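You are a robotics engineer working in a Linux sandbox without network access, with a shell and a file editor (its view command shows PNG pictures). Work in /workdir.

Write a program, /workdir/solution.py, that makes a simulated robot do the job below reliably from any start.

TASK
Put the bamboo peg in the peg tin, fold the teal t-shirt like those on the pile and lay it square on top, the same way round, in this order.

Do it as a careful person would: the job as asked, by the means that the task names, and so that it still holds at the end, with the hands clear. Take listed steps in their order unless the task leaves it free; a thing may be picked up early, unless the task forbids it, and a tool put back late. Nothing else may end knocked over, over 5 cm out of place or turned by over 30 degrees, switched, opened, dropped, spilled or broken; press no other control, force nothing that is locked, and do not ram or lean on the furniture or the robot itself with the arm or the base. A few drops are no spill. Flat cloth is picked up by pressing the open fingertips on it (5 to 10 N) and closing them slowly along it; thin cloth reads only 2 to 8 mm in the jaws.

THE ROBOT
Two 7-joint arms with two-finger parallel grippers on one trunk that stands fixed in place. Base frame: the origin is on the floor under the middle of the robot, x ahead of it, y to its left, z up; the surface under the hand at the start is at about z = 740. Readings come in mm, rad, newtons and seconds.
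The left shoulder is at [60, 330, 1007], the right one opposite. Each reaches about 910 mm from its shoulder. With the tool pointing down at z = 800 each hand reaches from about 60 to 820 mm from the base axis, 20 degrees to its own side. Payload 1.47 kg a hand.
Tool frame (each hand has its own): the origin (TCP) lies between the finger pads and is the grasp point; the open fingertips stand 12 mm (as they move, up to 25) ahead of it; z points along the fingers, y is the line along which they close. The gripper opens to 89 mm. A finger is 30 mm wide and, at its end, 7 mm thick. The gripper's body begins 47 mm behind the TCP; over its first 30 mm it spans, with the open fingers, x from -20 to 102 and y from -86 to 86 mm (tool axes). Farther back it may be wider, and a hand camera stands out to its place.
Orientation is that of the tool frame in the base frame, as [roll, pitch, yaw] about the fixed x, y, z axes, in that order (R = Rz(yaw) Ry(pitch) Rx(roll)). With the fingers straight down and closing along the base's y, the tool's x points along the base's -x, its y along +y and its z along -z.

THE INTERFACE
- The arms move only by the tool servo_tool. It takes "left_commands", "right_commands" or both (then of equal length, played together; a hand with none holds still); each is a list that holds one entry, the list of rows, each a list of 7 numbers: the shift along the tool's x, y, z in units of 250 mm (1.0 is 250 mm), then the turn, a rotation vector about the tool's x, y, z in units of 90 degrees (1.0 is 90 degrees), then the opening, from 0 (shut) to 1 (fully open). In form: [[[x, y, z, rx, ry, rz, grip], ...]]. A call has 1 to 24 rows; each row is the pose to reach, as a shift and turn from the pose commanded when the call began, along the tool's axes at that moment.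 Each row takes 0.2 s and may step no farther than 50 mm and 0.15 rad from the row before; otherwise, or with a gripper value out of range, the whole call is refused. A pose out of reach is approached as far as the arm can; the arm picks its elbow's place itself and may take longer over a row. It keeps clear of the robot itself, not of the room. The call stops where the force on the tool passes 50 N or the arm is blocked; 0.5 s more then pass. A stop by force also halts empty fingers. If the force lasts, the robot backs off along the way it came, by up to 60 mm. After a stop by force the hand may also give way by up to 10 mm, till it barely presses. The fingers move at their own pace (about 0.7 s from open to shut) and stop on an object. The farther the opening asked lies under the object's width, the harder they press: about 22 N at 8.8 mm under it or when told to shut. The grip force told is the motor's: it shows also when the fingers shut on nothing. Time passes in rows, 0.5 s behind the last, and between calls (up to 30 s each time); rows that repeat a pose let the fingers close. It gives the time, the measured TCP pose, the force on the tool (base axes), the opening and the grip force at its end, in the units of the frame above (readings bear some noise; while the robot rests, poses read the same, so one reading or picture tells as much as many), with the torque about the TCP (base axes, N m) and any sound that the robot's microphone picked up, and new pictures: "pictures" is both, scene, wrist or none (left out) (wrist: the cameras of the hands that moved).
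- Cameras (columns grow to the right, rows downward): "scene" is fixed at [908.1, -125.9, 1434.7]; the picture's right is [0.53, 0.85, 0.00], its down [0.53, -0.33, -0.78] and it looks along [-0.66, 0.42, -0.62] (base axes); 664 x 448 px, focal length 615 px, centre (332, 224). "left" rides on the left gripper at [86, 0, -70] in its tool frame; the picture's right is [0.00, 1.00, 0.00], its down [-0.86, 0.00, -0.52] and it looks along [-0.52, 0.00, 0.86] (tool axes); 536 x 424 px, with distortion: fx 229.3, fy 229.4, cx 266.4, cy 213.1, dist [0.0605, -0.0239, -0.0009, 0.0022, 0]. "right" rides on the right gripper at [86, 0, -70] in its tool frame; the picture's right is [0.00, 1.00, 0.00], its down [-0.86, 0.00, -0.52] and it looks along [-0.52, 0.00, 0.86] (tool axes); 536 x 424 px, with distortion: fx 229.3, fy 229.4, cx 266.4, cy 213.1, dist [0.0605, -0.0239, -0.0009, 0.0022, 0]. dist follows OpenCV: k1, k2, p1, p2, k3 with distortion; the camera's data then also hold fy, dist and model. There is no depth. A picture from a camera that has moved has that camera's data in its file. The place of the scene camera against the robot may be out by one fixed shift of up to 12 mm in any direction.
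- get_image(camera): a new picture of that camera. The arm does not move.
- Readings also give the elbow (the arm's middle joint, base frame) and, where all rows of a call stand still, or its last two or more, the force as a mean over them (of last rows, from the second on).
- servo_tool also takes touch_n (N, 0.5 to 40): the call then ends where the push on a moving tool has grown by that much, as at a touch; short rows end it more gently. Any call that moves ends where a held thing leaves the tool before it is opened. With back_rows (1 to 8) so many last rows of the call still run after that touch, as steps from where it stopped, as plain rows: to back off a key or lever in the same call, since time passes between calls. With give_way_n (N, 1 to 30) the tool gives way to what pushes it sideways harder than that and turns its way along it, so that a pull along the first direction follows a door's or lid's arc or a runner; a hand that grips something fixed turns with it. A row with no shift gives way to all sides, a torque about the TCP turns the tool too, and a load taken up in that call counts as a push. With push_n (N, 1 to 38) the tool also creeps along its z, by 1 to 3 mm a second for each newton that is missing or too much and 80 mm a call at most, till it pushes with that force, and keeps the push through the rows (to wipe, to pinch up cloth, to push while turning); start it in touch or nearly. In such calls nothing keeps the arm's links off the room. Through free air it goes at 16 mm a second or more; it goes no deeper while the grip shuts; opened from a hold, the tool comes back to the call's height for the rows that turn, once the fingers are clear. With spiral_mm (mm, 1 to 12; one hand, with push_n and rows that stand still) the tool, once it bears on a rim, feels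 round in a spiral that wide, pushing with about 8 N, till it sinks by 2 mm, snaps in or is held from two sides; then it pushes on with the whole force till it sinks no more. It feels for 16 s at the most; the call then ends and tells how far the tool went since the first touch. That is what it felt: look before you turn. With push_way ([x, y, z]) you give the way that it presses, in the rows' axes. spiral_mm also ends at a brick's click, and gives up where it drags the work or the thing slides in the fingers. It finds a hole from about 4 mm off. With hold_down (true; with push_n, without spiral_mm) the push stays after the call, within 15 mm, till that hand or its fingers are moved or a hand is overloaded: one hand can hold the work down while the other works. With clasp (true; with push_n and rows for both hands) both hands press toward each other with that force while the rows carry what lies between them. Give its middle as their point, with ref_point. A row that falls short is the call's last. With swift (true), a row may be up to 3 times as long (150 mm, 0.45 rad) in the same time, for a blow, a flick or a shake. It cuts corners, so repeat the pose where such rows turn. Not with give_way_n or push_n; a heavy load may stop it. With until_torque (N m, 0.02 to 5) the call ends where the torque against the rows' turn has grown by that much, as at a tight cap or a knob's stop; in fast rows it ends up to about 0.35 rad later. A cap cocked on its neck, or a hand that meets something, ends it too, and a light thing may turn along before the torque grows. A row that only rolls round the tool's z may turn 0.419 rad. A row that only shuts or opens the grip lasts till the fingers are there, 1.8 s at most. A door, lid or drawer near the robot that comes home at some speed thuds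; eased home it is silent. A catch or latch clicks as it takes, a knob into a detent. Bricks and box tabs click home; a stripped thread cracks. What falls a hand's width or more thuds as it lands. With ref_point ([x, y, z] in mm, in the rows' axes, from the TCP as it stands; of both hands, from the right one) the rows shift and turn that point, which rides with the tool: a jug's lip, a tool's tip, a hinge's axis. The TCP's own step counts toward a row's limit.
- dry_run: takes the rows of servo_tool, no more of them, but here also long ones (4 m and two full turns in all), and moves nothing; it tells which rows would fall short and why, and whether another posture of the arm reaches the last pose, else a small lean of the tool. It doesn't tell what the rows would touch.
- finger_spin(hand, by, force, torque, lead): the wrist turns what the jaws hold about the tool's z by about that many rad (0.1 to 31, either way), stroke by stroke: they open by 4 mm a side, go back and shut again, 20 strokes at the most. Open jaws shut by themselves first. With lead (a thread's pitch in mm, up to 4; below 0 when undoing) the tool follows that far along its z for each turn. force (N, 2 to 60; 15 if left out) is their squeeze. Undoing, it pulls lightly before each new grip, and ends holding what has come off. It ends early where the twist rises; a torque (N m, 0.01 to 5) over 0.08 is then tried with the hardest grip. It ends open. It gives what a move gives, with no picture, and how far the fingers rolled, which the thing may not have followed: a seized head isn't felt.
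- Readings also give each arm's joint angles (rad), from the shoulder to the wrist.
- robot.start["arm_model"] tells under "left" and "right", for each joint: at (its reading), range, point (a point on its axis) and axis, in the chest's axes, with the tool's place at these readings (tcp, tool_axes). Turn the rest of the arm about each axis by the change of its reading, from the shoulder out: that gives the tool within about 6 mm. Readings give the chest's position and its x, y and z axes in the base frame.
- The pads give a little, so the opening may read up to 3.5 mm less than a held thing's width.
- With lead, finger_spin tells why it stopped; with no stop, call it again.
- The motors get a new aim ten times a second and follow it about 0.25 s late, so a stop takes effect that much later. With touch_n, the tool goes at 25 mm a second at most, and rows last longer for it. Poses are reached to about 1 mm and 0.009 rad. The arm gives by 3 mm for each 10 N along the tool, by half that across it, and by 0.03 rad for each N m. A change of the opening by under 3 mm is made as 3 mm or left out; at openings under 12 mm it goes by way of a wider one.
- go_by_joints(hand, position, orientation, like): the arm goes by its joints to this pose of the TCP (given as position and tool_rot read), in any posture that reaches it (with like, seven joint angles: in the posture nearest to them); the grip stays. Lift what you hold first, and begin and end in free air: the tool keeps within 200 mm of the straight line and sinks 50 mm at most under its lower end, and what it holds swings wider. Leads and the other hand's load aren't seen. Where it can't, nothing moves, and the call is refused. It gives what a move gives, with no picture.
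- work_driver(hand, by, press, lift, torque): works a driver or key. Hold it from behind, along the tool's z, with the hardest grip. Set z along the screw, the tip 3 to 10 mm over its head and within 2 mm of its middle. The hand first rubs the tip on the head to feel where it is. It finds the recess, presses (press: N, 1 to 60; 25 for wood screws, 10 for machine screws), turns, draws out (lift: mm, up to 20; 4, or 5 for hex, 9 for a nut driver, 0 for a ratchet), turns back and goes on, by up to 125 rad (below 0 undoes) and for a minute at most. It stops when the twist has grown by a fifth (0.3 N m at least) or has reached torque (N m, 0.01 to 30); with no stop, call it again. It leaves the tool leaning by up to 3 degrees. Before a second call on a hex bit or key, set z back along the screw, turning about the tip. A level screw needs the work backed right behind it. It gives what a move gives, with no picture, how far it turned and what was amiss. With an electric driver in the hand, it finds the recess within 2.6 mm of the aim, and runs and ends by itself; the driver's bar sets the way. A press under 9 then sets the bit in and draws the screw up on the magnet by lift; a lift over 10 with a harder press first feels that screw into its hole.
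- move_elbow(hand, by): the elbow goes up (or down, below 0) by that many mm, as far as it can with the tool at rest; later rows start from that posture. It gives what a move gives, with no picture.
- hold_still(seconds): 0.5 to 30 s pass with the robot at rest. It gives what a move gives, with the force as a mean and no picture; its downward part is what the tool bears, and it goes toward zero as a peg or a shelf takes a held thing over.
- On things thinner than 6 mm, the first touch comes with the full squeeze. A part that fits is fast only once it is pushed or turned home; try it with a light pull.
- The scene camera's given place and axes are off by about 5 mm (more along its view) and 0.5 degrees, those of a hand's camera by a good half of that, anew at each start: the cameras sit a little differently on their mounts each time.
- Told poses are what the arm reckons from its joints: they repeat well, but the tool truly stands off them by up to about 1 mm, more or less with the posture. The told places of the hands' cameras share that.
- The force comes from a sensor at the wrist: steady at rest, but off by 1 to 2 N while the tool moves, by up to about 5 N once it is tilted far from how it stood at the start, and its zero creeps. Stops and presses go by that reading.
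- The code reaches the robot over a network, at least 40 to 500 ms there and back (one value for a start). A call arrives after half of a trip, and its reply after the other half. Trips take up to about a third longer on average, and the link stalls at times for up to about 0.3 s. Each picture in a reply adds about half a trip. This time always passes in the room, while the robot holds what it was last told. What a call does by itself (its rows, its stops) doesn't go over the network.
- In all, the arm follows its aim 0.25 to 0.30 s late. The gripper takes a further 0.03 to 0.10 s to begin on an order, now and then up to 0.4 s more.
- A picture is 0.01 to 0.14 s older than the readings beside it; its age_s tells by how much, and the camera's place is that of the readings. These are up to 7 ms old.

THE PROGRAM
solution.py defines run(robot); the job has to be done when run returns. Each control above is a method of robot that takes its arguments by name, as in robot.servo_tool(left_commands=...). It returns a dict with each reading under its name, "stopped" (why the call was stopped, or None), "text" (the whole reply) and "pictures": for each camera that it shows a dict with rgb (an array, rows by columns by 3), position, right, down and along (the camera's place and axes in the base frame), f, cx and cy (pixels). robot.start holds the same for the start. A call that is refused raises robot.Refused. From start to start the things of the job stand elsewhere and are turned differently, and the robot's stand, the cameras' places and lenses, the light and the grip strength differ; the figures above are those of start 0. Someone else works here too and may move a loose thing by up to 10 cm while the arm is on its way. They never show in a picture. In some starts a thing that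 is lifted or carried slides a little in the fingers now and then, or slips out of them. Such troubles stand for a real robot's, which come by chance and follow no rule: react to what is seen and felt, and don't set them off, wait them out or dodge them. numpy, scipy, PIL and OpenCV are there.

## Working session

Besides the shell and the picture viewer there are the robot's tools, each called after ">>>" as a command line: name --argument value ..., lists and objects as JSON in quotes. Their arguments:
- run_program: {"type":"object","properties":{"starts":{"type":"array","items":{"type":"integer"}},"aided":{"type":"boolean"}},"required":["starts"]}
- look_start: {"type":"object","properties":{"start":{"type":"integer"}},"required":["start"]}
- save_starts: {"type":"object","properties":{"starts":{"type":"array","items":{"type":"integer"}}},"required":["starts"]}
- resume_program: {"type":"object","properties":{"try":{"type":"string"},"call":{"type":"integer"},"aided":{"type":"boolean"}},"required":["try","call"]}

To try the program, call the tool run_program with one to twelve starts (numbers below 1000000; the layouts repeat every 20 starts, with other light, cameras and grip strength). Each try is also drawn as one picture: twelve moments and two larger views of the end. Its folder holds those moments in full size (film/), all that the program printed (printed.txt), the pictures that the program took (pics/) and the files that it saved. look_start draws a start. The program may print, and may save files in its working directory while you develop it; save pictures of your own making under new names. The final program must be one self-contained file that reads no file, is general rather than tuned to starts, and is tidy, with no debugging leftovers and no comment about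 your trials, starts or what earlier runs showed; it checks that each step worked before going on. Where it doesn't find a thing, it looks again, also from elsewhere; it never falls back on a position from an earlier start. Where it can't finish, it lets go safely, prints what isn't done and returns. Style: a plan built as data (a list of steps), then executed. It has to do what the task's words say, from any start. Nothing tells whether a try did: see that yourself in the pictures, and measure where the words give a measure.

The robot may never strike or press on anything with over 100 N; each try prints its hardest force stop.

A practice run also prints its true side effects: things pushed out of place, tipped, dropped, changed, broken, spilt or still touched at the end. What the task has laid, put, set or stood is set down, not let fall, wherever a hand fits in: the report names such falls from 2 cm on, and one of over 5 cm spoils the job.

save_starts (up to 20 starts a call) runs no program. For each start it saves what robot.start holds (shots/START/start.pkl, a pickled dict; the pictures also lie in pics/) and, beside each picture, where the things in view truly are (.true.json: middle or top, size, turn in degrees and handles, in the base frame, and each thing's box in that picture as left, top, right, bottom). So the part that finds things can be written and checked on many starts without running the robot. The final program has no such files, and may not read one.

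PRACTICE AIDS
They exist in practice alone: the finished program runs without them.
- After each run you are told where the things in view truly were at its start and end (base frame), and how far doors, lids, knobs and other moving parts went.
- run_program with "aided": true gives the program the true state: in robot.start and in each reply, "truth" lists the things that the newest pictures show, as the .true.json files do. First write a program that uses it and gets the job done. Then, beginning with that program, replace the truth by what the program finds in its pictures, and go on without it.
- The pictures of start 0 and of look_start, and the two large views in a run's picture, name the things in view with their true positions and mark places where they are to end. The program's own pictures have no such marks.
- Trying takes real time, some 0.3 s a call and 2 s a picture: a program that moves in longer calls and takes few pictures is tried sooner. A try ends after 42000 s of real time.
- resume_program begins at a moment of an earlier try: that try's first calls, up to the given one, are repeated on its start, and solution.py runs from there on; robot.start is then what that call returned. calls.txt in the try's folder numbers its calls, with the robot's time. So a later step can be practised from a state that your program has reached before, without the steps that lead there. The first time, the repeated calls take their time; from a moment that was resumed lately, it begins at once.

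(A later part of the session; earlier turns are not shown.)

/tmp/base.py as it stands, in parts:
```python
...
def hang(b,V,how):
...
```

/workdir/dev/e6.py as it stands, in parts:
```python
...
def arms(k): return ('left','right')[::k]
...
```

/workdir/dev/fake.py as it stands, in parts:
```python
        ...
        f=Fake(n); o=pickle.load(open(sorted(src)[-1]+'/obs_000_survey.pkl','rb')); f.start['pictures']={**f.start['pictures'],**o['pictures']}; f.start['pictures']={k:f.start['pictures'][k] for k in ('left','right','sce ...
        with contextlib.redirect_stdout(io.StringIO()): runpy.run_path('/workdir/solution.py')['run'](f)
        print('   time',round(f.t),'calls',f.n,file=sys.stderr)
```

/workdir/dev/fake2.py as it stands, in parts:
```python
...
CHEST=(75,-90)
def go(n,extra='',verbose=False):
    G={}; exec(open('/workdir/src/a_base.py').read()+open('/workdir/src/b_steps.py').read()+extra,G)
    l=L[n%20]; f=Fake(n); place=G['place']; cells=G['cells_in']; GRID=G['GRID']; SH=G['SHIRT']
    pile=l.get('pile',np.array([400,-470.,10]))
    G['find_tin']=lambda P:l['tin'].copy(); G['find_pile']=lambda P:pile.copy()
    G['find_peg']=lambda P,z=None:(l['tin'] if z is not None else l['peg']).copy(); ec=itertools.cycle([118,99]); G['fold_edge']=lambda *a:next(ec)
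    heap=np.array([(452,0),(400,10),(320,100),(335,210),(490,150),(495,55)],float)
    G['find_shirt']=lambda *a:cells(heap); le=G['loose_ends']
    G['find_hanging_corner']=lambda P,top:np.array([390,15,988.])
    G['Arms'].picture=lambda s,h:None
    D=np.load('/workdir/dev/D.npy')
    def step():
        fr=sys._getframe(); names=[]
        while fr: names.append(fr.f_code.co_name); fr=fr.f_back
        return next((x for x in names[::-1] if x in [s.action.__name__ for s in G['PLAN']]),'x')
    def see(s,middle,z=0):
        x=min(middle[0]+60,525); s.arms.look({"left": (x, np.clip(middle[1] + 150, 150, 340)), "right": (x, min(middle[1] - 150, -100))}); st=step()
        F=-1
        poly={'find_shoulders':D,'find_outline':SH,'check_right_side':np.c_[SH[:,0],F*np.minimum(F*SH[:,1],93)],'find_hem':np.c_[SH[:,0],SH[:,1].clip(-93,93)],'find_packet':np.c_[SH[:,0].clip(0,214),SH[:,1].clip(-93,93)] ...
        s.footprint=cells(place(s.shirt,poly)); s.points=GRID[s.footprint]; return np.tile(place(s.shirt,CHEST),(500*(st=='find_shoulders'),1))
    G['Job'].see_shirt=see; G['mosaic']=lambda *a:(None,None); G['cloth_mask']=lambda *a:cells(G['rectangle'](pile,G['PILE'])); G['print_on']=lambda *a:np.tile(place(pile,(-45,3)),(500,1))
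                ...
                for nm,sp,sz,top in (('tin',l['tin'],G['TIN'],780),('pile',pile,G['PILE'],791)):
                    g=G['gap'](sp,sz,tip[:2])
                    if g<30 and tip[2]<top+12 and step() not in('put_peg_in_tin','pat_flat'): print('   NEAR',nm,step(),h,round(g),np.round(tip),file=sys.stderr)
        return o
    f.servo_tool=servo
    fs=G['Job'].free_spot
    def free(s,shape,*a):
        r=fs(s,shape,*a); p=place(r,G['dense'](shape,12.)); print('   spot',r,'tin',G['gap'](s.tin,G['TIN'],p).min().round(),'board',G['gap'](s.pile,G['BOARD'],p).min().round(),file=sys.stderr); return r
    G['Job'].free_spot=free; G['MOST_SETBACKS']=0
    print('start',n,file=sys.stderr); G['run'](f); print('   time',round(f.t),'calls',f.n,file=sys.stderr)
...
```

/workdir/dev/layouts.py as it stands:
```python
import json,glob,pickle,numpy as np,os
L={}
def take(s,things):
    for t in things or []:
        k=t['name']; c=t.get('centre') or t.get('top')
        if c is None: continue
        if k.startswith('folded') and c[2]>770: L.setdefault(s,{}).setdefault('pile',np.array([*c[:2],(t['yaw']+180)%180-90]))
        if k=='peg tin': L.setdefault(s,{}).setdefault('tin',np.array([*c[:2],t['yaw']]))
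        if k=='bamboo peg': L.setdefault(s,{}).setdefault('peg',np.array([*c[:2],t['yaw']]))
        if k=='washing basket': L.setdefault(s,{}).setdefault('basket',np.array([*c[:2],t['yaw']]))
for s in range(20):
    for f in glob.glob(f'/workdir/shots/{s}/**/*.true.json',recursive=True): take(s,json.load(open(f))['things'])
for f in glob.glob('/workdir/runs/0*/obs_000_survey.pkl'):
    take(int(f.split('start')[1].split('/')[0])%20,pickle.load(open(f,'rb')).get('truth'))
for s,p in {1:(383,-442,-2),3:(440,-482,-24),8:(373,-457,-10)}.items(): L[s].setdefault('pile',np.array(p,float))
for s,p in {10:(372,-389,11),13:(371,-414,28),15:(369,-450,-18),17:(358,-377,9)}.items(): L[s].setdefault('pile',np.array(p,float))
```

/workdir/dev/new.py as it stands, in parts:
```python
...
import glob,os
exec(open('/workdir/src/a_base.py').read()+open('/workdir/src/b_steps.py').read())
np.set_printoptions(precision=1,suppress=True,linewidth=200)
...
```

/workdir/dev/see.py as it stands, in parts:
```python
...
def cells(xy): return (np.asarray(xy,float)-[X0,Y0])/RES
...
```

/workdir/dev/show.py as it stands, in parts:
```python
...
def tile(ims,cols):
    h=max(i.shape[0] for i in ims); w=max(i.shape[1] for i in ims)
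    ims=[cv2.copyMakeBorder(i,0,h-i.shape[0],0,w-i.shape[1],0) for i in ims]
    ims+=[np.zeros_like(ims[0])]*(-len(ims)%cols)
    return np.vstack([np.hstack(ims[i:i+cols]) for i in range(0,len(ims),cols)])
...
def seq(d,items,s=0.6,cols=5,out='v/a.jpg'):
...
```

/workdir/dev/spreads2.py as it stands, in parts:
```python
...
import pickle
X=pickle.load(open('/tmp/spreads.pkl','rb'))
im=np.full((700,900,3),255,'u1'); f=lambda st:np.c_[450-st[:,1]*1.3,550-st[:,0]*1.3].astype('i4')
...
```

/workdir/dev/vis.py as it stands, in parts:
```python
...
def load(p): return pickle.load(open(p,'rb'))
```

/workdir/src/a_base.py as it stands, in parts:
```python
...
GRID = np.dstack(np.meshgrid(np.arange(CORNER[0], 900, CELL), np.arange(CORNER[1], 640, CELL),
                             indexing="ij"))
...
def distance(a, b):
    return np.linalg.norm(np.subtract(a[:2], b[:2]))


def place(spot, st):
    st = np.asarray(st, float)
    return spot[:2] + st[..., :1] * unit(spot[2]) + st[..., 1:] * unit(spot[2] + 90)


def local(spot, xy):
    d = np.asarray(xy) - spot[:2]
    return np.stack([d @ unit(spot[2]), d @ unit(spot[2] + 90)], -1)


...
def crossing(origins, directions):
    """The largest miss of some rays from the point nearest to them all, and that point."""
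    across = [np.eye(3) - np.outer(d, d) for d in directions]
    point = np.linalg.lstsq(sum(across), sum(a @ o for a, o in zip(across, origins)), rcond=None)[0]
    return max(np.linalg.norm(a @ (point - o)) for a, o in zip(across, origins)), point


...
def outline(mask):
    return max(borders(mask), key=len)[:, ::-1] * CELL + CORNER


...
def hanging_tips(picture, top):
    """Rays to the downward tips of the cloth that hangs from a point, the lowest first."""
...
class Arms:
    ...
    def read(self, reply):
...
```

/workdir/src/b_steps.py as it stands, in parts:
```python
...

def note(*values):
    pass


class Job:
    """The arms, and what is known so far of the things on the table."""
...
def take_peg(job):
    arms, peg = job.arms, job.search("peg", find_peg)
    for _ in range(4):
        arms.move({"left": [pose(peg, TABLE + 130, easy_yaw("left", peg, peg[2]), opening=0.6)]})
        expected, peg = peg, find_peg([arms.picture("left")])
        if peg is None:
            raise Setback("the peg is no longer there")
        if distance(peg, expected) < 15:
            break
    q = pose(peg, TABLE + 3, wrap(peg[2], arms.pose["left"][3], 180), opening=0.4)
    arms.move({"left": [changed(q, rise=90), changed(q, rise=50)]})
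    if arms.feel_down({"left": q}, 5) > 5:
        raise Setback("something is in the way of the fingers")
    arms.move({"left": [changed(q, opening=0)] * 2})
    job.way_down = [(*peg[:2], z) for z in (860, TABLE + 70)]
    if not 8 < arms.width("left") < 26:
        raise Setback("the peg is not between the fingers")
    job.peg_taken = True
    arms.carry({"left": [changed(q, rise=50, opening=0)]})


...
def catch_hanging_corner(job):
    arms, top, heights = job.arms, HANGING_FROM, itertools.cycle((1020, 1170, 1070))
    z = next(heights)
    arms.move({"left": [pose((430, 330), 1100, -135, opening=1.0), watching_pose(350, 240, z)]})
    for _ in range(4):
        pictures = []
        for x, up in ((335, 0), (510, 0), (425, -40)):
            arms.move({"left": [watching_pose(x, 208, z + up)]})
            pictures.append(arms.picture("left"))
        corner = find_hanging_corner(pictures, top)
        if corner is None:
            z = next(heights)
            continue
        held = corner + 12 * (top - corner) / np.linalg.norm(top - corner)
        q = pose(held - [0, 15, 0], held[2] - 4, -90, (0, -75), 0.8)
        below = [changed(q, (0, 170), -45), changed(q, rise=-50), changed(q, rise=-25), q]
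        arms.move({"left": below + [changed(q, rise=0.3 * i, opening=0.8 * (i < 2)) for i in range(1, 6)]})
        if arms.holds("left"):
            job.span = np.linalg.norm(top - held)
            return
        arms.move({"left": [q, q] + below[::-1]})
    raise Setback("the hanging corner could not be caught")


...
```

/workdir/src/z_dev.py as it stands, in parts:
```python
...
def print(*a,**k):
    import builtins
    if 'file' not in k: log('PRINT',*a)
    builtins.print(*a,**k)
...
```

```bash
cd /workdir; sed -i 's/itertools.cycle((1020, 1170, 1070))/itertools.cycle((1020, 1100, 1180))/' src/b_steps.py
python3 - <<'E'
b=open('src/b_steps.py').read()
b=b.replace('''    for _ in range(4):
        pictures = []''','''    for _ in range(5):
        pictures = []'''); open('src/b_steps.py','w').write(b)
E
cat > dev/hang2.py <<'E'
exec(open('/workdir/dev/new.py').read())
import pickle
S=pickle.load(open('/tmp/hang.pkl','rb')); top_=np.array([430,-10,1470.])
for s in S:
    C=s['C']; held='HhSs'[C[:4,2].argmax()]
    if held!='S' or C[2,2]<1430: continue
    P=s['P']; origins=[p['position'] for p in P]
    M=[crossing(origins,m) for m in itertools.product(*(hanging_tips(p,top_) for p in P))]
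    F=[(m,t) for m,t in M if m<9 and distance(t,top_)<140]
    def who(t): d=np.linalg.norm(C[:4]-t,axis=1); return 'HhSs'[d.argmin()]+f'{d.min():.0f}'
    r=[]
    for w in ([.3,0,1],[.3,-.1,1],[.3,-.2,1],[.15,-.1,1]):
        r.append(who(min(F,key=lambda f:f[1]@w+2*f[0])[1]) if F else None)
    print(s['n'],s['i'],r,'H',C[0].round(),'s-H',(C[3]-C[0]).round(), 'best miss',np.round(min([m for m,t in M],default=99),1))
E
python3 dev/hang2.py
```

```text
400 0 ['H7', 'H7', 'H7', 'H7'] H [379. -12. 988.] s-H [90.  2. 18.] best miss 0.6
403 0 ['H3', 'H3', 'H3', 'H3'] H [419. -85. 986.] s-H [ 16. 111.  20.] best miss 0.8
404 0 ['H6', 'H6', 'H6', 'H6'] H [387. -16. 983.] s-H [114.  14.  22.] best miss 0.2
405 0 ['H10', 'H10', 'H10', 'H10'] H [397.  26. 981.] s-H [ 82. -46.  20.] best miss 0.5
409 0 ['H6', 'H6', 'H6', 'H6'] H [398. -73. 984.] s-H [49. 91. 28.] best miss 4.8
410 0 ['H28', 'H28', 'H28', 'H28'] H [373.  21. 990.] s-H [110. -94.  15.] best miss 1.2
411 0 ['H5', 'H5', 'H5', 'H5'] H [407.   5. 982.] s-H [ 68. -27.  20.] best miss 1.3
413 0 ['H6', 'H6', 'H6', 'H6'] H [394.   5. 982.] s-H [76. -8. 25.] best miss 0.3
416 0 ['H16', 'H16', 'H16', 'H16'] H [372. -63. 987.] s-H [94. 60. 22.] best miss 1.6
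417 0 ['H5', 'H5', 'H5', 'H5'] H [394.  12. 993.] s-H [ 84. -34.  17.] best miss 2.4
418 0 ['H7', 'H7', 'H7', 'H7'] H [393. -68. 988.] s-H [61. 76. 21.] best miss 0.5
419 0 ['H10', 'H10', 'H10', 'H10'] H [420.  27. 985.] s-H [ 55. -55.  18.] best miss 1.7
419 1 ['H6', 'H6', 'H6', 'H6'] H [420.  27. 985.] s-H [ 55. -55.  18.] best miss 0.9
601 0 ['H16', 'H16', 'H16', 'H16'] H [398. -75. 992.] s-H [58. 84. 17.] best miss 1.7
602 0 ['H3', 'H3', 'H3', 'H3'] H [358.  -1. 983.] s-H [129. -13.  18.] best miss 0.8
602 1 ['H3', 'H3', 'H3', 'H3'] H [382.  11. 976.] s-H [ 92. -32.  47.] best miss 0.3
604 0 ['H35', 'H35', 'H35', 'H35'] H [432.  20. 986.] s-H [ 39. -43.  18.] best miss 3.5
604 1 ['H6', 'H6', 'H6', 'H6'] H [431.  20. 986.] s-H [ 40. -44.  18.] best miss 0.5
606 0 ['H7', 'H7', 'H7', 'H7'] H [412.   2. 981.] s-H [ 65. -24.  20.] best miss 0.7
607 0 ['H7', 'H7', 'H7', 'H7'] H [396.  36. 981.] s-H [ 84. -69.  19.] best miss 1.8
608 0 ['H17', 'H17', 'H17', 'H17'] H [400.  -1. 984.] s-H [67. -8. 18.] best miss 0.6
611 0 ['H5', 'H5', 'H5', 'H5'] H [407.  40. 988.] s-H [ 68. -55.  15.] best miss 3.0
612 0 ['H6', 'H6', 'H6', 'H6'] H [385. -21. 985.] s-H [74. 15. 16.] best miss 0.6
613 0 ['H6', 'H6', 'H6', 'H6'] H [418.  37. 987.] s-H [ 56. -60.  17.] best miss 1.9
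614 0 ['H7', 'H7', 'H7', 'H7'] H [408.  20. 988.] s-H [ 72. -48.  18.] best miss 2.1
615 0 ['H8', 'H8', 'H8', 'H8'] H [392.  -2. 985.] s-H [73. -7. 16.] best miss 1.2
619 0 ['H31', 'H31', 'H31', 'H31'] H [382. -40. 985.] s-H [52. 42. 17.] best miss 4.2
700 0 ['H10', 'H10', 'H10', 'H10'] H [375.  23. 985.] s-H [106. -65.  17.] best miss 0.8
702 0 ['H34', 'H14', 'H14', 'H14'] H [405.  25. 982.] s-H [ 69. -49.  18.] best miss 3.2
703 0 ['H14', 'H14', 'H14', 'H14'] H [388.  -8. 984.] s-H [77. -6. 16.] best miss 1.0
703 1 [None, None, None, None] H [ 457.   46. 1194.] s-H [-40. -50. 236.] best miss 99
703 2 [None, None, None, None] H [ 457.   45. 1193.] s-H [-40. -49. 237.] best miss 99
703 3 [None, None, None, None] H [ 457.   45. 1194.] s-H [-40. -49. 236.] best miss 99
705 0 ['H7', 'H7', 'H7', 'H7'] H [410.  29. 987.] s-H [ 62. -45.  18.] best miss 1.2
705 1 [None, None, None, None] H [ 420.   68. 1200.] s-H [ 44. -41.  58.] best miss 99
705 2 [None, None, None, None] H [ 420.   68. 1200.] s-H [ 44. -41.  58.] best miss 99
705 3 [None, None, None, None] H [ 420.   68. 1200.] s-H [ 44. -41.  58.] best miss 99
705 4 [None, None, None, None] H [ 465.   57. 1211.] s-H [  0. -42.  37.] best miss 99
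705 5 [None, None, None, None] H [ 465.   58. 1211.] s-H [ -1. -42.  37.] best miss 99
705 6 [None, None, None, None] H [ 464.   58. 1211.] s-H [  0. -42.  37.] best miss 99
707 0 ['H9', 'H9', 'H9', 'H9'] H [362. -14. 987.] s-H [154. -30.  19.] best miss 0.8
707 1 [None, None, None, None] H [ 453.   86. 1214.] s-H [ -22. -108.  224.] best miss 99
707 2 [None, None, None, None] H [ 453.   86. 1214.] s-H [ -22. -108.  224.] best miss 99
707 3 [None, None, None, None] H [ 453.   86. 1214.] s-H [ -22. -108.  224.] best miss 99
709 0 ['H9', 'H9', 'H9', 'H9'] H [412.  44. 979.] s-H [ 63. -60.  21.] best miss 1.2
709 3 ['H5', 'H5', 'H5', 'H5'] H [393. -28. 983.] s-H [ 0. 45. 45.] best miss 8.2
709 4 ['H8', 'H8', 'H8', 'H8'] H [401. -12. 993.] s-H [ 25. -27.  28.] best miss 2.1
709 5 ['H7', 'H7', 'H7', 'H7'] H [ 440.  -22. 1035.] s-H [-17.  52.  30.] best miss 1.7
710 0 ['H8', 'H8', 'H8', 'H8'] H [379. -37. 983.] s-H [55. 45. 15.] best miss 0.9
715 0 ['H12', 'H12', 'H12', 'H12'] H [405.   0. 986.] s-H [63. -7. 19.] best miss 1.2
716 0 ['H5', 'H5', 'H5', 'H5'] H [385.  28. 983.] s-H [ 98. -54.  19.] best miss 1.9
717 0 ['s15', 's15', 's15', 's15'] H [456.  59. 994.] s-H [ -21. -129.   12.] best miss 2.3
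717 1 ['s8', 's8', 's8', 's8'] H [ 415.   61. 1029.] s-H [-24. -32.   0.] best miss 2.4
717 2 ['H3', 'H3', 'H3', 'H3'] H [ 464.   -7. 1028.] s-H [-23.  58.  27.] best miss 0.2
717 8 ['s15', 's15', 's15', 's15'] H [ 370.    7. 1003.] s-H [ 61. -48.  19.] best miss 0.7
717 9 ['H3', 'H3', 'H3', 'H3'] H [ 483.  -30. 1040.] s-H [-33.  42.  27.] best miss 1.9
718 0 ['H8', 'H8', 'H8', 'H8'] H [404.  29. 981.] s-H [ 75. -49.  20.] best miss 2.0
718 1 ['H15', 'H15', 'H15', 'H15'] H [455.  27. 977.] s-H [ 27. -62.  27.] best miss 4.7
724 0 ['H4', 'H4', 'H4', 'H4'] H [405.   0. 987.] s-H [ 68. -24.  18.] best miss 1.1
724 6 ['s16', 's16', 's16', 's16'] H [ 418.   58. 1047.] s-H [-23. -37.  -2.] best miss 1.1
```

```bash
cd /workdir; python3 - <<'E'
import pickle,numpy as np
exec(open('dev/new.py').read())
X=pickle.load(open('/tmp/spreads.pkl','rb'))
for x in X:
    if (x['start'],x['k']) in((715,4),(717,0),(700,1)): np.save(f"dev/D{x['start']}.npy",local(x['spot'],outline(x['fp']))[::2])
s=open('dev/fake2.py').read()
s=s.replace("G['find_shirt']=lambda *a:cells(heap); le=G['loose_ends']","""cur=[heap]; G['find_shirt']=lambda *a:cells(cur[0]); seq=[np.load(f'/workdir/dev/D{k}.npy') for k in (717,715,700)]; faceup=[1]
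    lg=G['Job'].let_go
    def let(s):
        held=any(map(s.arms.holds,G['HANDS'])); lg(s)
        if held: cur[0]=s.handle+np.array([(0,0),(150,-70),(380,-60),(380,60),(150,70)],float)
    G['Job'].let_go=let""")
s=s.replace("G['find_hanging_corner']=lambda P,top:np.array([390,15,988.])","hs=iter([np.array([390,15,988.]),None,None,np.array([460,50,1230.]),np.array([420,-30,1000.])]); G['find_hanging_corner']=lambda P,top:next(hs,np.array([390,15,988.]))")
s=s.replace("poly={'find_shoulders':D,","poly={'find_shoulders':seq.pop(0) if st=='find_shoulders' else 0,")
s=s.replace("s.points=GRID[s.footprint]; return np.tile(place(s.shirt,CHEST),(500*(st=='find_shoulders'),1))","s.points=GRID[s.footprint]; cur[0]=place(s.shirt,poly); return np.tile(place(s.shirt,CHEST),(500*(st=='find_outline' and bool(faceup) and faceup.pop()),1))")
s=s.replace("G['MOST_SETBACKS']=0","G['MOST_SETBACKS']=5; G['LATEST_RETRY']=9999")
open('dev/fake3.py','w').write(s)
E
for n in 700 704 711 708 719 706; do python3 dev/fake3.py $n 2>&1 | cut -c1-170; done
```

```text
start 700
   spot [370.  80.   0.] tin 102.0 board 36.0
   spot [370.  80.   0.] tin 116.0 board 35.0
   spot [370.  80.   0.] tin 116.0 board 35.0
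   spot [235.  12.   0.] tin 207.0 board 47.0
   close call 87 [134, 4, 15, 15] [244.  80. 854.] [244. -56. 854.]
   close call 88 [134, 0, 15, 15] [ 510.  162. 1214.] [ 510. -138. 1214.]
   spot [370.  80.   0.] tin 116.0 board 35.0
   spot [235.  12.   0.] tin 207.0 board 47.0
   close call 126 [134, 4, 15, 15] [244.  80. 854.] [244. -56. 854.]
   close call 127 [133, 0, 15, 15] [ 510.  162. 1214.] [ 510. -138. 1214.]
   time 399 calls 174
Could not find its shoulders: the collar has not come into view
Could not spread the shirt: it has not fallen open yet
Could not find its outline: the shirt lies face up
start 704
   spot [270. 210. -10.] tin 5.0 board 21.0
   spot [270. 170. -10.] tin 0.0 board 30.0
   spot [270. 170. -10.] tin 0.0 board 30.0
   spot [215. 116.   0.] tin 25.0 board 26.0
   close call 87 [125, 4, 21, 22] [232. 181. 854.] [224.  48. 854.]
   close call 88 [126, 0, 20, 21] [ 490.  266. 1215.] [ 490. -100. 1214.]
   spot [270. 170. -10.] tin 0.0 board 30.0
   spot [215. 116.   0.] tin 25.0 board 26.0
   close call 126 [125, 4, 21, 22] [232. 181. 854.] [224.  48. 854.]
   close call 127 [126, 0, 20, 21] [ 490.  266. 1215.] [ 490. -100. 1214.]
   close call 151 [129, 11, 23, 23] [262. 171. 788.] [256.  58. 788.]
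   close call 152 [121, 4, 23, 23] [219. 169. 868.] [211.  58. 868.]
   close call 153 [122, 0, 23, 23] [ 426.  267. 1215.] [ 426. -100. 1214.]
     160 lay_on_pile left [ 328. -163.  828.] j7 2.39 2.95 j4 2.08 j6 0.5 1.24
     161 lay_on_pile left [ 285. -173.  922.] j7 2.92 2.98 j4 2.09 j6 0.5 0.74
     162 pat_flat left [470. 330. 964.] j7 0.23 2.93 j4 2.47 j6 0.73 1.11
   time 399 calls 175
Could not find its shoulders: the collar has not come into view
Could not spread the shirt: it has not fallen open yet
Could not find its outline: the shirt lies face up
start 711
   spot [290. 250.  -5.] tin 28.0 board 28.0
   spot [330. 230.   0.] tin 24.0 board 28.0
   spot [330. 230.   0.] tin 24.0 board 28.0
   spot [235. 164.   0.] tin 55.0 board 32.0
   close call 87 [132, 4, 23, 23] [253. 230. 854.] [244.  96. 854.]
   close call 88 [133, 0, 23, 23] [ 510.  314. 1215.] [ 510. -100. 1214.]
   spot [330. 230.   0.] tin 24.0 board 28.0
   spot [235. 164.   0.] tin 55.0 board 32.0
   close call 126 [132, 4, 23, 23] [253. 230. 854.] [244.  96. 854.]
   close call 127 [133, 0, 23, 23] [ 510.  314. 1214.] [ 510. -100. 1214.]
   close call 144 [138, 0, 3, 14] [647. 202. 780.] [352. 181. 792.]
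   close call 151 [134, 12, 23, 23] [283. 221. 788.] [276. 106. 788.]
   close call 152 [129, 4, 23, 23] [241. 219. 867.] [231. 106. 868.]
   close call 153 [130, 0, 23, 23] [ 446.  315. 1215.] [ 446. -100. 1214.]
     160 lay_on_pile left [ 306. -168.  829.] j7 2.5 2.93 j4 2.03 j6 0.61 1.08
   time 397 calls 174
Could not find its shoulders: the collar has not come into view
Could not spread the shirt: it has not fallen open yet
Could not find its outline: the shirt lies face up
start 708
   spot [370.  20.   0.] tin 24.0 board 86.0
   spot [370. -20.   0.] tin 23.0 board 33.0
   spot [370. -20.   0.] tin 23.0 board 33.0
   spot [235.   4.   0.] tin 27.0 board 143.0
   close call 87 [136, 4, 23, 23] [244.  72. 854.] [244. -64. 854.]
   close call 88 [136, 0, 23, 23] [ 510.  154. 1214.] [ 510. -146. 1214.]
   spot [370. -20.   0.] tin 23.0 board 33.0
   spot [235.   4.   0.] tin 27.0 board 143.0
   close call 126 [136, 4, 23, 23] [244.  72. 854.] [244. -64. 854.]
   close call 127 [136, 0, 23, 23] [ 510.  154. 1214.] [ 510. -146. 1214.]
   time 401 calls 174
Could not find its shoulders: the collar has not come into view
Could not spread the shirt: it has not fallen open yet
Could not find its outline: the shirt lies face up
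start 719
   spot [270. 250. -20.] tin -2.0 board 24.0
   spot [270. 180. -15.] tin -0.0 board 27.0
   spot [270. 180. -15.] tin -0.0 board 27.0
   spot [215. 172.  -8.] tin -5.0 board 24.0
   close call 87 [139, 4, 23, 23] [244. 235. 853.] [214. 103. 854.]
   close call 88 [139, 0, 23, 23] [ 488.  292. 1214.] [ 488. -100. 1215.]
   spot [270. 180. -15.] tin -0.0 board 27.0
   spot [215. 172.  -8.] tin -5.0 board 24.0
   close call 126 [139, 4, 23, 23] [244. 235. 853.] [214. 103. 854.]
   close call 127 [139, 0, 23, 23] [ 488.  292. 1215.] [ 488. -100. 1214.]
   close call 144 [134, 1, 4, 14] [627. 154. 780.] [332. 173. 792.]
   close call 151 [137, 12, 23, 23] [268. 221. 788.] [246. 107. 788.]
   close call 152 [134, 4, 23, 23] [227. 224. 867.] [201. 113. 868.]
     152 fold_in_half right [201. 113. 868.] j7 2.88 2.94 j4 2.43 j6 0.31 0.55
   close call 153 [135, 0, 23, 23] [ 423.  302. 1214.] [ 423. -100. 1214.]
     153 find_packet right [ 423. -100. 1214.] j7 0.58 2.92 j4 2.38 j6 0.6 1.82
   close call 160 [134, 11, 23, 23] [ 341. -124.  828.] [ 322. -237.  829.]
   close call 161 [129, 4, 23, 23] [ 298. -113.  922.] [ 279. -226.  923.]
   close call 162 [132, 0, 23, 23] [470. 330. 964.] [ 412. -203.  964.]
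   time 399 calls 174
Could not find its shoulders: the collar has not come into view
Could not spread the shirt: it has not fallen open yet
Could not find its outline: the shirt lies face up
start 706
   spot [270. 140. -10.] tin 23.0 board 31.0
   spot [270. 110.   0.] tin 18.0 board 26.0
   spot [270. 110.   0.] tin 18.0 board 26.0
   spot [235.  60.   0.] tin 25.0 board 37.0
   close call 87 [121, 4, 15, 15] [247. 126. 854.] [244.  -8. 854.]
   close call 88 [121, 0, 15, 15] [ 510.  210. 1214.] [ 510. -100. 1214.]
   spot [270. 110.   0.] tin 18.0 board 26.0
   spot [235.  60.   0.] tin 25.0 board 37.0
   close call 126 [122, 4, 15, 15] [247. 126. 854.] [244.  -8. 854.]
   close call 127 [122, 0, 15, 15] [ 510.  210. 1214.] [ 510. -100. 1214.]
   close call 152 [130, 4, 23, 23] [234. 117. 868.] [231.   2. 868.]
   close call 153 [133, 0, 23, 23] [ 446.  211. 1214.] [ 446. -100. 1214.]
   time 398 calls 174
Could not find its shoulders: the collar has not come into view
Could not spread the shirt: it has not fallen open yet
Could not find its outline: the shirt lies face up
```

```bash
cd /workdir; cat > dev/final.py <<'E'
import re
s=open('/workdir/src/a_base.py').read().rstrip('\n')+'\n\n\n'+open('/workdir/src/b_steps.py').read().lstrip('\n')
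s=s.replace('def note(*values):\n    pass\n\n\n','')
s=re.sub(r'^ +note\(.*\n','',s,flags=re.M)
assert 'note(' not in s
open('/workdir/solution.py','w').write(s)
E
python3 dev/final.py; python3 -m pyflakes solution.py 2>&1 | head; python3 -c "import solution"; wc solution.py; awk 'length>125' solution.py | wc -l; cp solution.py src/sol019.py; python3 dev/fake2.py 800 2>&1 | tail -3
```

```text
python3.13: No module named pyflakes
 1121  6794 53165 solution.py
7
   close call 39 [134, 4, 15, 15] [244.  80. 854.] [244. -56. 854.]
   close call 40 [133, 0, 15, 15] [ 510.  162. 1214.] [ 510. -138. 1214.]
   time 196 calls 87
```

>>> run_program --starts '[800,802,804,806,808,811,812,813,814,817,818,819]'

```text
start 800: the program ran to its end; ended at 271 s after 124 calls; force stops 0; side effects: none; picture: runs/019_start800/film.png
truly, at the start (base frame, mm): bamboo peg middle [325.0, 359.0, 748.0], turned 177.0 degrees; peg tin top [519.0, 447.0, 744.0], turned -115.0 degrees; teal t-shirt middle [403.0, 114.0, 772.0], its own corners (two of the hem, then the upper outer ends) [[324.0, 110.0, 741.0], [396.0, 118.0, 741.0], [452.0, 16.0, 741.0], [348.0, 191.0, 741.0]], the middle of its top edge [487.0, 92.0, 745.0], 21% lying open; peg tin middle [519.0, 447.0, 760.0], turned -115.0 degrees
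truly, at the end (base frame, mm): bamboo peg middle [519.0, 445.0, 752.0], turned -115.0 degrees; peg tin top [519.0, 447.0, 744.0], turned -115.0 degrees; teal t-shirt middle [384.0, -367.0, 804.0], its own corners (two of the hem, then the upper outer ends) [[465.0, -401.0, 802.0], [439.0, -436.0, 799.0], [420.0, -356.0, 808.0], [408.0, -339.0, 799.0]], the middle of its top edge [490.0, -414.0, 792.0], 27% lying open; folded teal t-shirt middle [388.0, -375.0, 780.0], turned -113.0 degrees

start 802: the program ran to its end; ended at 281 s after 118 calls; force stops 0; side effects: none; picture: runs/019_start802/film.png
truly, at the start (base frame, mm): bamboo peg middle [328.0, 426.0, 748.0], turned -56.0 degrees; peg tin top [445.0, 389.0, 744.0], turned -88.0 degrees; teal t-shirt middle [403.0, 114.0, 772.0], its own corners (two of the hem, then the upper outer ends) [[324.0, 110.0, 741.0], [396.0, 118.0, 741.0], [452.0, 16.0, 741.0], [348.0, 191.0, 741.0]], the middle of its top edge [487.0, 92.0, 745.0], 21% lying open; peg tin middle [445.0, 389.0, 760.0], turned -88.0 degrees; folded teal t-shirt middle [385.0, -335.0, 780.0], turned -66.0 degrees; folded teal t-shirt middle [397.0, -339.0, 759.0], turned -68.0 degrees; shirt board middle [392.0, -336.0, 744.0], turned -67.0 degrees
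truly, at the end (base frame, mm): bamboo peg middle [447.0, 384.0, 752.0], turned 92.0 degrees; peg tin top [445.0, 389.0, 744.0], turned -88.0 degrees; teal t-shirt middle [373.0, -342.0, 805.0], its own corners (two of the hem, then the upper outer ends) [[455.0, -281.0, 795.0], [468.0, -338.0, 802.0], [404.0, -349.0, 810.0], [338.0, -281.0, 804.0]], the middle of its top edge [474.0, -298.0, 792.0], 26% lying open; folded teal t-shirt middle [385.0, -335.0, 780.0], turned -66.0 degrees; peg tin middle [445.0, 389.0, 760.0], turned -88.0 degrees

start 804: the program ran to its end; ended at 513 s after 259 calls; force stops 0; side effects: none; picture: runs/019_start804/film.png
truly, at the start (base frame, mm): bamboo peg middle [325.0, 427.0, 748.0], turned 99.0 degrees; peg tin top [441.0, 375.0, 744.0], turned 62.0 degrees; teal t-shirt middle [403.0, 114.0, 772.0], its own corners (two of the hem, then the upper outer ends) [[324.0, 110.0, 741.0], [396.0, 118.0, 741.0], [452.0, 16.0, 741.0], [348.0, 191.0, 741.0]], the middle of its top edge [487.0, 92.0, 745.0], 21% lying open; folded teal t-shirt middle [426.0, -201.0, 780.0], turned -77.0 degrees; folded teal t-shirt middle [439.0, -200.0, 759.0], turned -80.0 degrees; peg tin middle [441.0, 375.0, 760.0], turned 62.0 degrees; shirt board middle [433.0, -203.0, 744.0], turned -78.0 degrees
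truly, at the end (base frame, mm): bamboo peg middle [437.0, 373.0, 752.0], turned 63.0 degrees; peg tin top [441.0, 375.0, 744.0], turned 62.0 degrees; teal t-shirt middle [414.0, -210.0, 803.0], its own corners (two of the hem, then the upper outer ends) [[499.0, -139.0, 799.0], [513.0, -268.0, 799.0], [420.0, -208.0, 809.0], [449.0, -231.0, 798.0]], the middle of its top edge [509.0, -197.0, 804.0], 28% lying open; folded teal t-shirt middle [426.0, -201.0, 780.0], turned -77.0 degrees; folded teal t-shirt middle [439.0, -200.0, 759.0], turned -80.0 degrees; peg tin middle [441.0, 375.0, 760.0], turned 62.0 degrees
Could not find its outline: the shirt does not lie smooth
Could not find its outline: the shirt does not lie open
Could not find its outline: the shirt does not lie smooth

start 806: the program ran to its end; ended at 292 s after 122 calls; force stops 0; side effects: none; picture: runs/019_start806/film.png
truly, at the start (base frame, mm): bamboo peg middle [323.0, 403.0, 748.0], turned -102.0 degrees; peg tin top [452.0, 324.0, 744.0], turned 63.0 degrees; teal t-shirt middle [403.0, 64.0, 772.0], its own corners (two of the hem, then the upper outer ends) [[324.0, 60.0, 741.0], [396.0, 68.0, 741.0], [452.0, -34.0, 741.0], [348.0, 141.0, 741.0]], the middle of its top edge [487.0, 42.0, 745.0], 21% lying open; peg tin middle [452.0, 324.0, 760.0], turned 63.0 degrees
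truly, at the end (base frame, mm): bamboo peg middle [450.0, 325.0, 752.0], turned -116.0 degrees; peg tin top [452.0, 324.0, 744.0], turned 63.0 degrees; teal t-shirt middle [356.0, -302.0, 805.0], its own corners (two of the hem, then the upper outer ends) [[431.0, -259.0, 794.0], [439.0, -318.0, 794.0], [380.0, -285.0, 819.0], [365.0, -270.0, 804.0]], the middle of its top edge [465.0, -265.0, 792.0], 28% lying open; folded teal t-shirt middle [361.0, -297.0, 780.0], turned -71.0 degrees; peg tin middle [452.0, 324.0, 760.0], turned 63.0 degrees

start 808: the program ran to its end; ended at 256 s after 119 calls; force stops 0; side effects: none; picture: runs/019_start808/film.png
truly, at the start (base frame, mm): bamboo peg middle [325.0, 281.0, 748.0], turned -90.0 degrees; peg tin top [466.0, 277.0, 744.0], turned -86.0 degrees; teal t-shirt middle [403.0, 14.0, 772.0], its own corners (two of the hem, then the upper outer ends) [[324.0, 10.0, 741.0], [396.0, 18.0, 741.0], [452.0, -84.0, 741.0], [348.0, 91.0, 741.0]], the middle of its top edge [487.0, -8.0, 745.0], 21% lying open; peg tin middle [466.0, 277.0, 760.0], turned -86.0 degrees
truly, at the end (base frame, mm): bamboo peg middle [466.0, 273.0, 752.0], turned -86.0 degrees; peg tin top [466.0, 277.0, 744.0], turned -86.0 degrees; teal t-shirt middle [363.0, -447.0, 805.0], its own corners (two of the hem, then the upper outer ends) [[445.0, -443.0, 799.0], [456.0, -491.0, 804.0], [353.0, -503.0, 807.0], [383.0, -386.0, 793.0]], the middle of its top edge [476.0, -472.0, 799.0], 26% lying open; peg tin middle [466.0, 277.0, 760.0], turned -86.0 degrees

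start 811: the program ran to its end; ended at 449 s after 201 calls; force stops 0; side effects: none; picture: runs/019_start811/film.png
truly, at the start (base frame, mm): bamboo peg middle [326.0, 371.0, 748.0], turned 24.0 degrees; peg tin top [508.0, 447.0, 744.0], turned -63.0 degrees; teal t-shirt middle [403.0, 114.0, 772.0], its own corners (two of the hem, then the upper outer ends) [[324.0, 110.0, 741.0], [396.0, 118.0, 741.0], [452.0, 16.0, 741.0], [348.0, 191.0, 741.0]], the middle of its top edge [487.0, 92.0, 745.0], 21% lying open; folded teal t-shirt middle [408.0, -181.0, 780.0], turned -62.0 degrees; peg tin middle [508.0, 447.0, 760.0], turned -63.0 degrees; folded teal t-shirt middle [420.0, -187.0, 759.0], turned -65.0 degrees; shirt board middle [415.0, -181.0, 744.0], turned -64.0 degrees
truly, at the end (base frame, mm): bamboo peg middle [505.0, 454.0, 752.0], turned -63.0 degrees; peg tin top [508.0, 447.0, 744.0], turned -63.0 degrees; teal t-shirt middle [411.0, -189.0, 803.0], its own corners (two of the hem, then the upper outer ends) [[466.0, -125.0, 796.0], [502.0, -189.0, 797.0], [449.0, -228.0, 799.0], [424.0, -175.0, 809.0]], the middle of its top edge [510.0, -138.0, 792.0], 28% lying open; folded teal t-shirt middle [408.0, -181.0, 780.0], turned -62.0 degrees; folded teal t-shirt middle [420.0, -187.0, 759.0], turned -65.0 degrees
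Could not find its shoulders: the collar has not come into view
Could not find its outline: the shirt does not lie smooth

start 812: the program ran to its end; ended at 254 s after 118 calls; force stops 0; side effects: none; picture: runs/019_start812/film.png
truly, at the start (base frame, mm): bamboo peg middle [333.0, 456.0, 748.0], turned -140.0 degrees; peg tin top [495.0, 388.0, 744.0], turned -91.0 degrees; teal t-shirt middle [403.0, 114.0, 772.0], its own corners (two of the hem, then the upper outer ends) [[324.0, 110.0, 741.0], [396.0, 118.0, 741.0], [452.0, 16.0, 741.0], [348.0, 191.0, 741.0]], the middle of its top edge [487.0, 92.0, 745.0], 21% lying open; peg tin middle [495.0, 388.0, 760.0], turned -91.0 degrees; folded teal t-shirt middle [378.0, -201.0, 780.0], turned -84.0 degrees; folded teal t-shirt middle [392.0, -204.0, 759.0], turned -86.0 degrees; shirt board middle [385.0, -204.0, 744.0], turned -85.0 degrees
truly, at the end (base frame, mm): bamboo peg middle [492.0, 390.0, 752.0], turned -91.0 degrees; peg tin top [495.0, 388.0, 744.0], turned -91.0 degrees; teal t-shirt middle [371.0, -201.0, 805.0], its own corners (two of the hem, then the upper outer ends) [[455.0, -192.0, 799.0], [438.0, -238.0, 797.0], [404.0, -267.0, 804.0], [383.0, -182.0, 800.0]], the middle of its top edge [488.0, -186.0, 792.0], 27% lying open; folded teal t-shirt middle [378.0, -201.0, 780.0], turned -84.0 degrees; folded teal t-shirt middle [392.0, -204.0, 759.0], turned -86.0 degrees; peg tin middle [495.0, 388.0, 760.0], turned -91.0 degrees

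start 813: the program ran to its end; ended at 262 s after 123 calls; force stops 0; side effects: none; picture: runs/019_start813/film.png
truly, at the start (base frame, mm): bamboo peg middle [320.0, 298.0, 748.0], turned 102.0 degrees; peg tin top [433.0, 271.0, 744.0], turned 84.0 degrees; teal t-shirt middle [403.0, 14.0, 772.0], its own corners (two of the hem, then the upper outer ends) [[324.0, 10.0, 741.0], [396.0, 18.0, 741.0], [452.0, -84.0, 741.0], [348.0, 91.0, 741.0]], the middle of its top edge [487.0, -8.0, 745.0], 21% lying open; peg tin middle [433.0, 271.0, 760.0], turned 84.0 degrees
truly, at the end (base frame, mm): bamboo peg middle [431.0, 273.0, 752.0], turned 84.0 degrees; peg tin top [433.0, 271.0, 744.0], turned 84.0 degrees; teal t-shirt middle [355.0, -420.0, 804.0], its own corners (two of the hem, then the upper outer ends) [[453.0, -355.0, 801.0], [447.0, -415.0, 800.0], [354.0, -414.0, 821.0], [339.0, -394.0, 801.0]], the middle of its top edge [453.0, -360.0, 806.0], 25% lying open; peg tin middle [433.0, 271.0, 760.0], turned 84.0 degrees

start 814: the program ran to its end; ended at 600 s after 310 calls; force stops 0; side effects: none; picture: runs/019_start814/film.png
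truly, at the start (base frame, mm): bamboo peg middle [333.0, 372.0, 748.0], turned -55.0 degrees; peg tin top [473.0, 401.0, 744.0], turned -87.0 degrees; teal t-shirt middle [403.0, 114.0, 772.0], its own corners (two of the hem, then the upper outer ends) [[324.0, 110.0, 741.0], [396.0, 118.0, 741.0], [452.0, 16.0, 741.0], [348.0, 191.0, 741.0]], the middle of its top edge [487.0, 92.0, 745.0], 21% lying open; peg tin middle [473.0, 401.0, 760.0], turned -87.0 degrees; folded teal t-shirt middle [436.0, -206.0, 780.0], turned -67.0 degrees; folded teal t-shirt middle [448.0, -210.0, 759.0], turned -69.0 degrees; shirt board middle [443.0, -207.0, 744.0], turned -68.0 degrees
truly, at the end (base frame, mm): bamboo peg middle [474.0, 401.0, 752.0], turned 93.0 degrees; peg tin top [473.0, 401.0, 744.0], turned -87.0 degrees; teal t-shirt middle [516.0, 145.0, 758.0], its own corners (two of the hem, then the upper outer ends) [[282.0, 101.0, 743.0], [493.0, 212.0, 774.0], [604.0, 112.0, 753.0], [549.0, 235.0, 741.0]], the middle of its top edge [608.0, 80.0, 742.0], 36% lying open; folded teal t-shirt middle [436.0, -206.0, 780.0], turned -67.0 degrees; folded teal t-shirt middle [448.0, -210.0, 759.0], turned -69.0 degrees; peg tin middle [473.0, 401.0, 760.0], turned -87.0 degrees
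Could not find its shoulders: the collar has not come into view
Could not find its outline: the shirt does not lie open
Could not check the pile: the shirt does not lie like those under it
Could not spread the shirt: stopped in row 15 (left hand): the held thing left the tool; the commanded pose is now the measured one
Could not spread the shirt: it has not fallen open yet
Not done: spread the shirt; find its shoulders; lay it on its face; find its outline; fold its right side in; check that fold; fold its left side in; find its hem; fold it in half; find the packet; lay it on the pile; pat it flat; check the pile; see that the peg is still in the tin

start 817: the program ran to its end; ended at 263 s after 123 calls; force stops 0; side effects: none; picture: runs/019_start817/film.png
truly, at the start (base frame, mm): bamboo peg middle [340.0, 395.0, 748.0], turned -92.0 degrees; peg tin top [451.0, 374.0, 744.0], turned 14.0 degrees; teal t-shirt middle [403.0, 114.0, 772.0], its own corners (two of the hem, then the upper outer ends) [[324.0, 110.0, 741.0], [396.0, 118.0, 741.0], [452.0, 16.0, 741.0], [348.0, 191.0, 741.0]], the middle of its top edge [487.0, 92.0, 745.0], 21% lying open; peg tin middle [451.0, 374.0, 760.0], turned 14.0 degrees
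truly, at the end (base frame, mm): bamboo peg middle [452.0, 375.0, 752.0], turned -167.0 degrees; peg tin top [451.0, 374.0, 744.0], turned 14.0 degrees; teal t-shirt middle [346.0, -382.0, 804.0], its own corners (two of the hem, then the upper outer ends) [[436.0, -342.0, 803.0], [440.0, -418.0, 799.0], [354.0, -416.0, 806.0], [324.0, -374.0, 808.0]], the middle of its top edge [450.0, -368.0, 792.0], 26% lying open; peg tin middle [451.0, 374.0, 760.0], turned 14.0 degrees

start 818: the program ran to its end; ended at 358 s after 150 calls; force stops 0; side effects: none; picture: runs/019_start818/film.png
truly, at the start (base frame, mm): bamboo peg middle [333.0, 357.0, 748.0], turned 16.0 degrees; peg tin top [471.0, 378.0, 744.0], turned -91.0 degrees; teal t-shirt middle [403.0, 64.0, 772.0], its own corners (two of the hem, then the upper outer ends) [[324.0, 60.0, 741.0], [396.0, 68.0, 741.0], [452.0, -34.0, 741.0], [348.0, 141.0, 741.0]], the middle of its top edge [487.0, 42.0, 745.0], 21% lying open; peg tin middle [471.0, 378.0, 760.0], turned -91.0 degrees
truly, at the end (base frame, mm): bamboo peg middle [473.0, 371.0, 752.0], turned 91.0 degrees; peg tin top [471.0, 378.0, 744.0], turned -91.0 degrees; teal t-shirt middle [373.0, -441.0, 806.0], its own corners (two of the hem, then the upper outer ends) [[444.0, -396.0, 796.0], [465.0, -445.0, 794.0], [410.0, -487.0, 806.0], [395.0, -386.0, 804.0]], the middle of its top edge [457.0, -416.0, 792.0], 25% lying open; peg tin middle [471.0, 378.0, 760.0], turned -91.0 degrees
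Could not find its shoulders: the collar has not come into view

start 819: the program ran to its end; ended at 342 s after 140 calls; force stops 0; side effects: none; picture: runs/019_start819/film.png
truly, at the start (base frame, mm): bamboo peg middle [342.0, 386.0, 748.0], turned -23.0 degrees; peg tin top [470.0, 362.0, 744.0], turned -107.0 degrees; teal t-shirt middle [403.0, 114.0, 772.0], its own corners (two of the hem, then the upper outer ends) [[324.0, 110.0, 741.0], [396.0, 118.0, 741.0], [452.0, 16.0, 741.0], [348.0, 191.0, 741.0]], the middle of its top edge [487.0, 92.0, 745.0], 21% lying open; folded teal t-shirt middle [412.0, -203.0, 780.0], turned -104.0 degrees; peg tin middle [470.0, 362.0, 760.0], turned -107.0 degrees; folded teal t-shirt middle [419.0, -214.0, 759.0], turned -107.0 degrees; shirt board middle [417.0, -208.0, 744.0], turned -106.0 degrees
truly, at the end (base frame, mm): bamboo peg middle [468.0, 363.0, 752.0], turned 73.0 degrees; peg tin top [470.0, 362.0, 744.0], turned -107.0 degrees; teal t-shirt middle [404.0, -200.0, 804.0], its own corners (two of the hem, then the upper outer ends) [[508.0, -187.0, 797.0], [475.0, -256.0, 799.0], [446.0, -219.0, 808.0], [413.0, -229.0, 800.0]], the middle of its top edge [507.0, -230.0, 800.0], 28% lying open; folded teal t-shirt middle [412.0, -203.0, 780.0], turned -104.0 degrees; folded teal t-shirt middle [419.0, -214.0, 759.0], turned -107.0 degrees; peg tin middle [470.0, 362.0, 760.0], turned -107.0 degrees
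Could not fold its left side in: the fingers have shut on nothing
```

```bash
cd /workdir; ls runs/019_start814 runs/019_start814/pics | head -40; head -30 runs/019_start814/calls.txt; cmp solution.py src/sol019.py && echo same
```

```text
runs/019_start814:
calls.txt
film
film.png
pics
printed.txt
solution.py

runs/019_start814/pics:
000_left.json
000_left.png
000_right.json
000_right.png
000_scene.json
000_scene.png
005_left.json
005_left.png
006_right.json
006_right.png
008_left.json
008_left.png
009_right.json
009_right.png
011_left.json
011_left.png
012_right.json
012_right.png
015_left.json
015_left.png
023_left.json
023_left.png
029_left.json
029_left.png
033_left.json
033_left.png
034_right.json
034_right.png
036_left.json
036_left.png
037_right.json
1 3.6 s go_by_joints
2 7.3 s go_by_joints
3 8.4 s servo_tool
4 8.5 s get_image
5 8.7 s get_image
6 9.9 s servo_tool
7 9.9 s get_image
8 10.1 s get_image
9 11.2 s servo_tool
10 11.3 s get_image
11 11.4 s get_image
12 16.5 s servo_tool
13 16.6 s get_image
14 20.5 s servo_tool
15 23.1 s servo_tool
16 24.1 s servo_tool
17 25.1 s servo_tool
18 29.5 s servo_tool
19 29.6 s get_image
20 30.5 s servo_tool
21 33.5 s servo_tool
22 35.0 s servo_tool
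23 37.0 s servo_tool
24 37.0 s get_image
25 43.2 s servo_tool
26 44.2 s servo_tool
27 44.2 s get_image
28 44.4 s get_image
29 45.8 s servo_tool
30 45.8 s get_image
same
```

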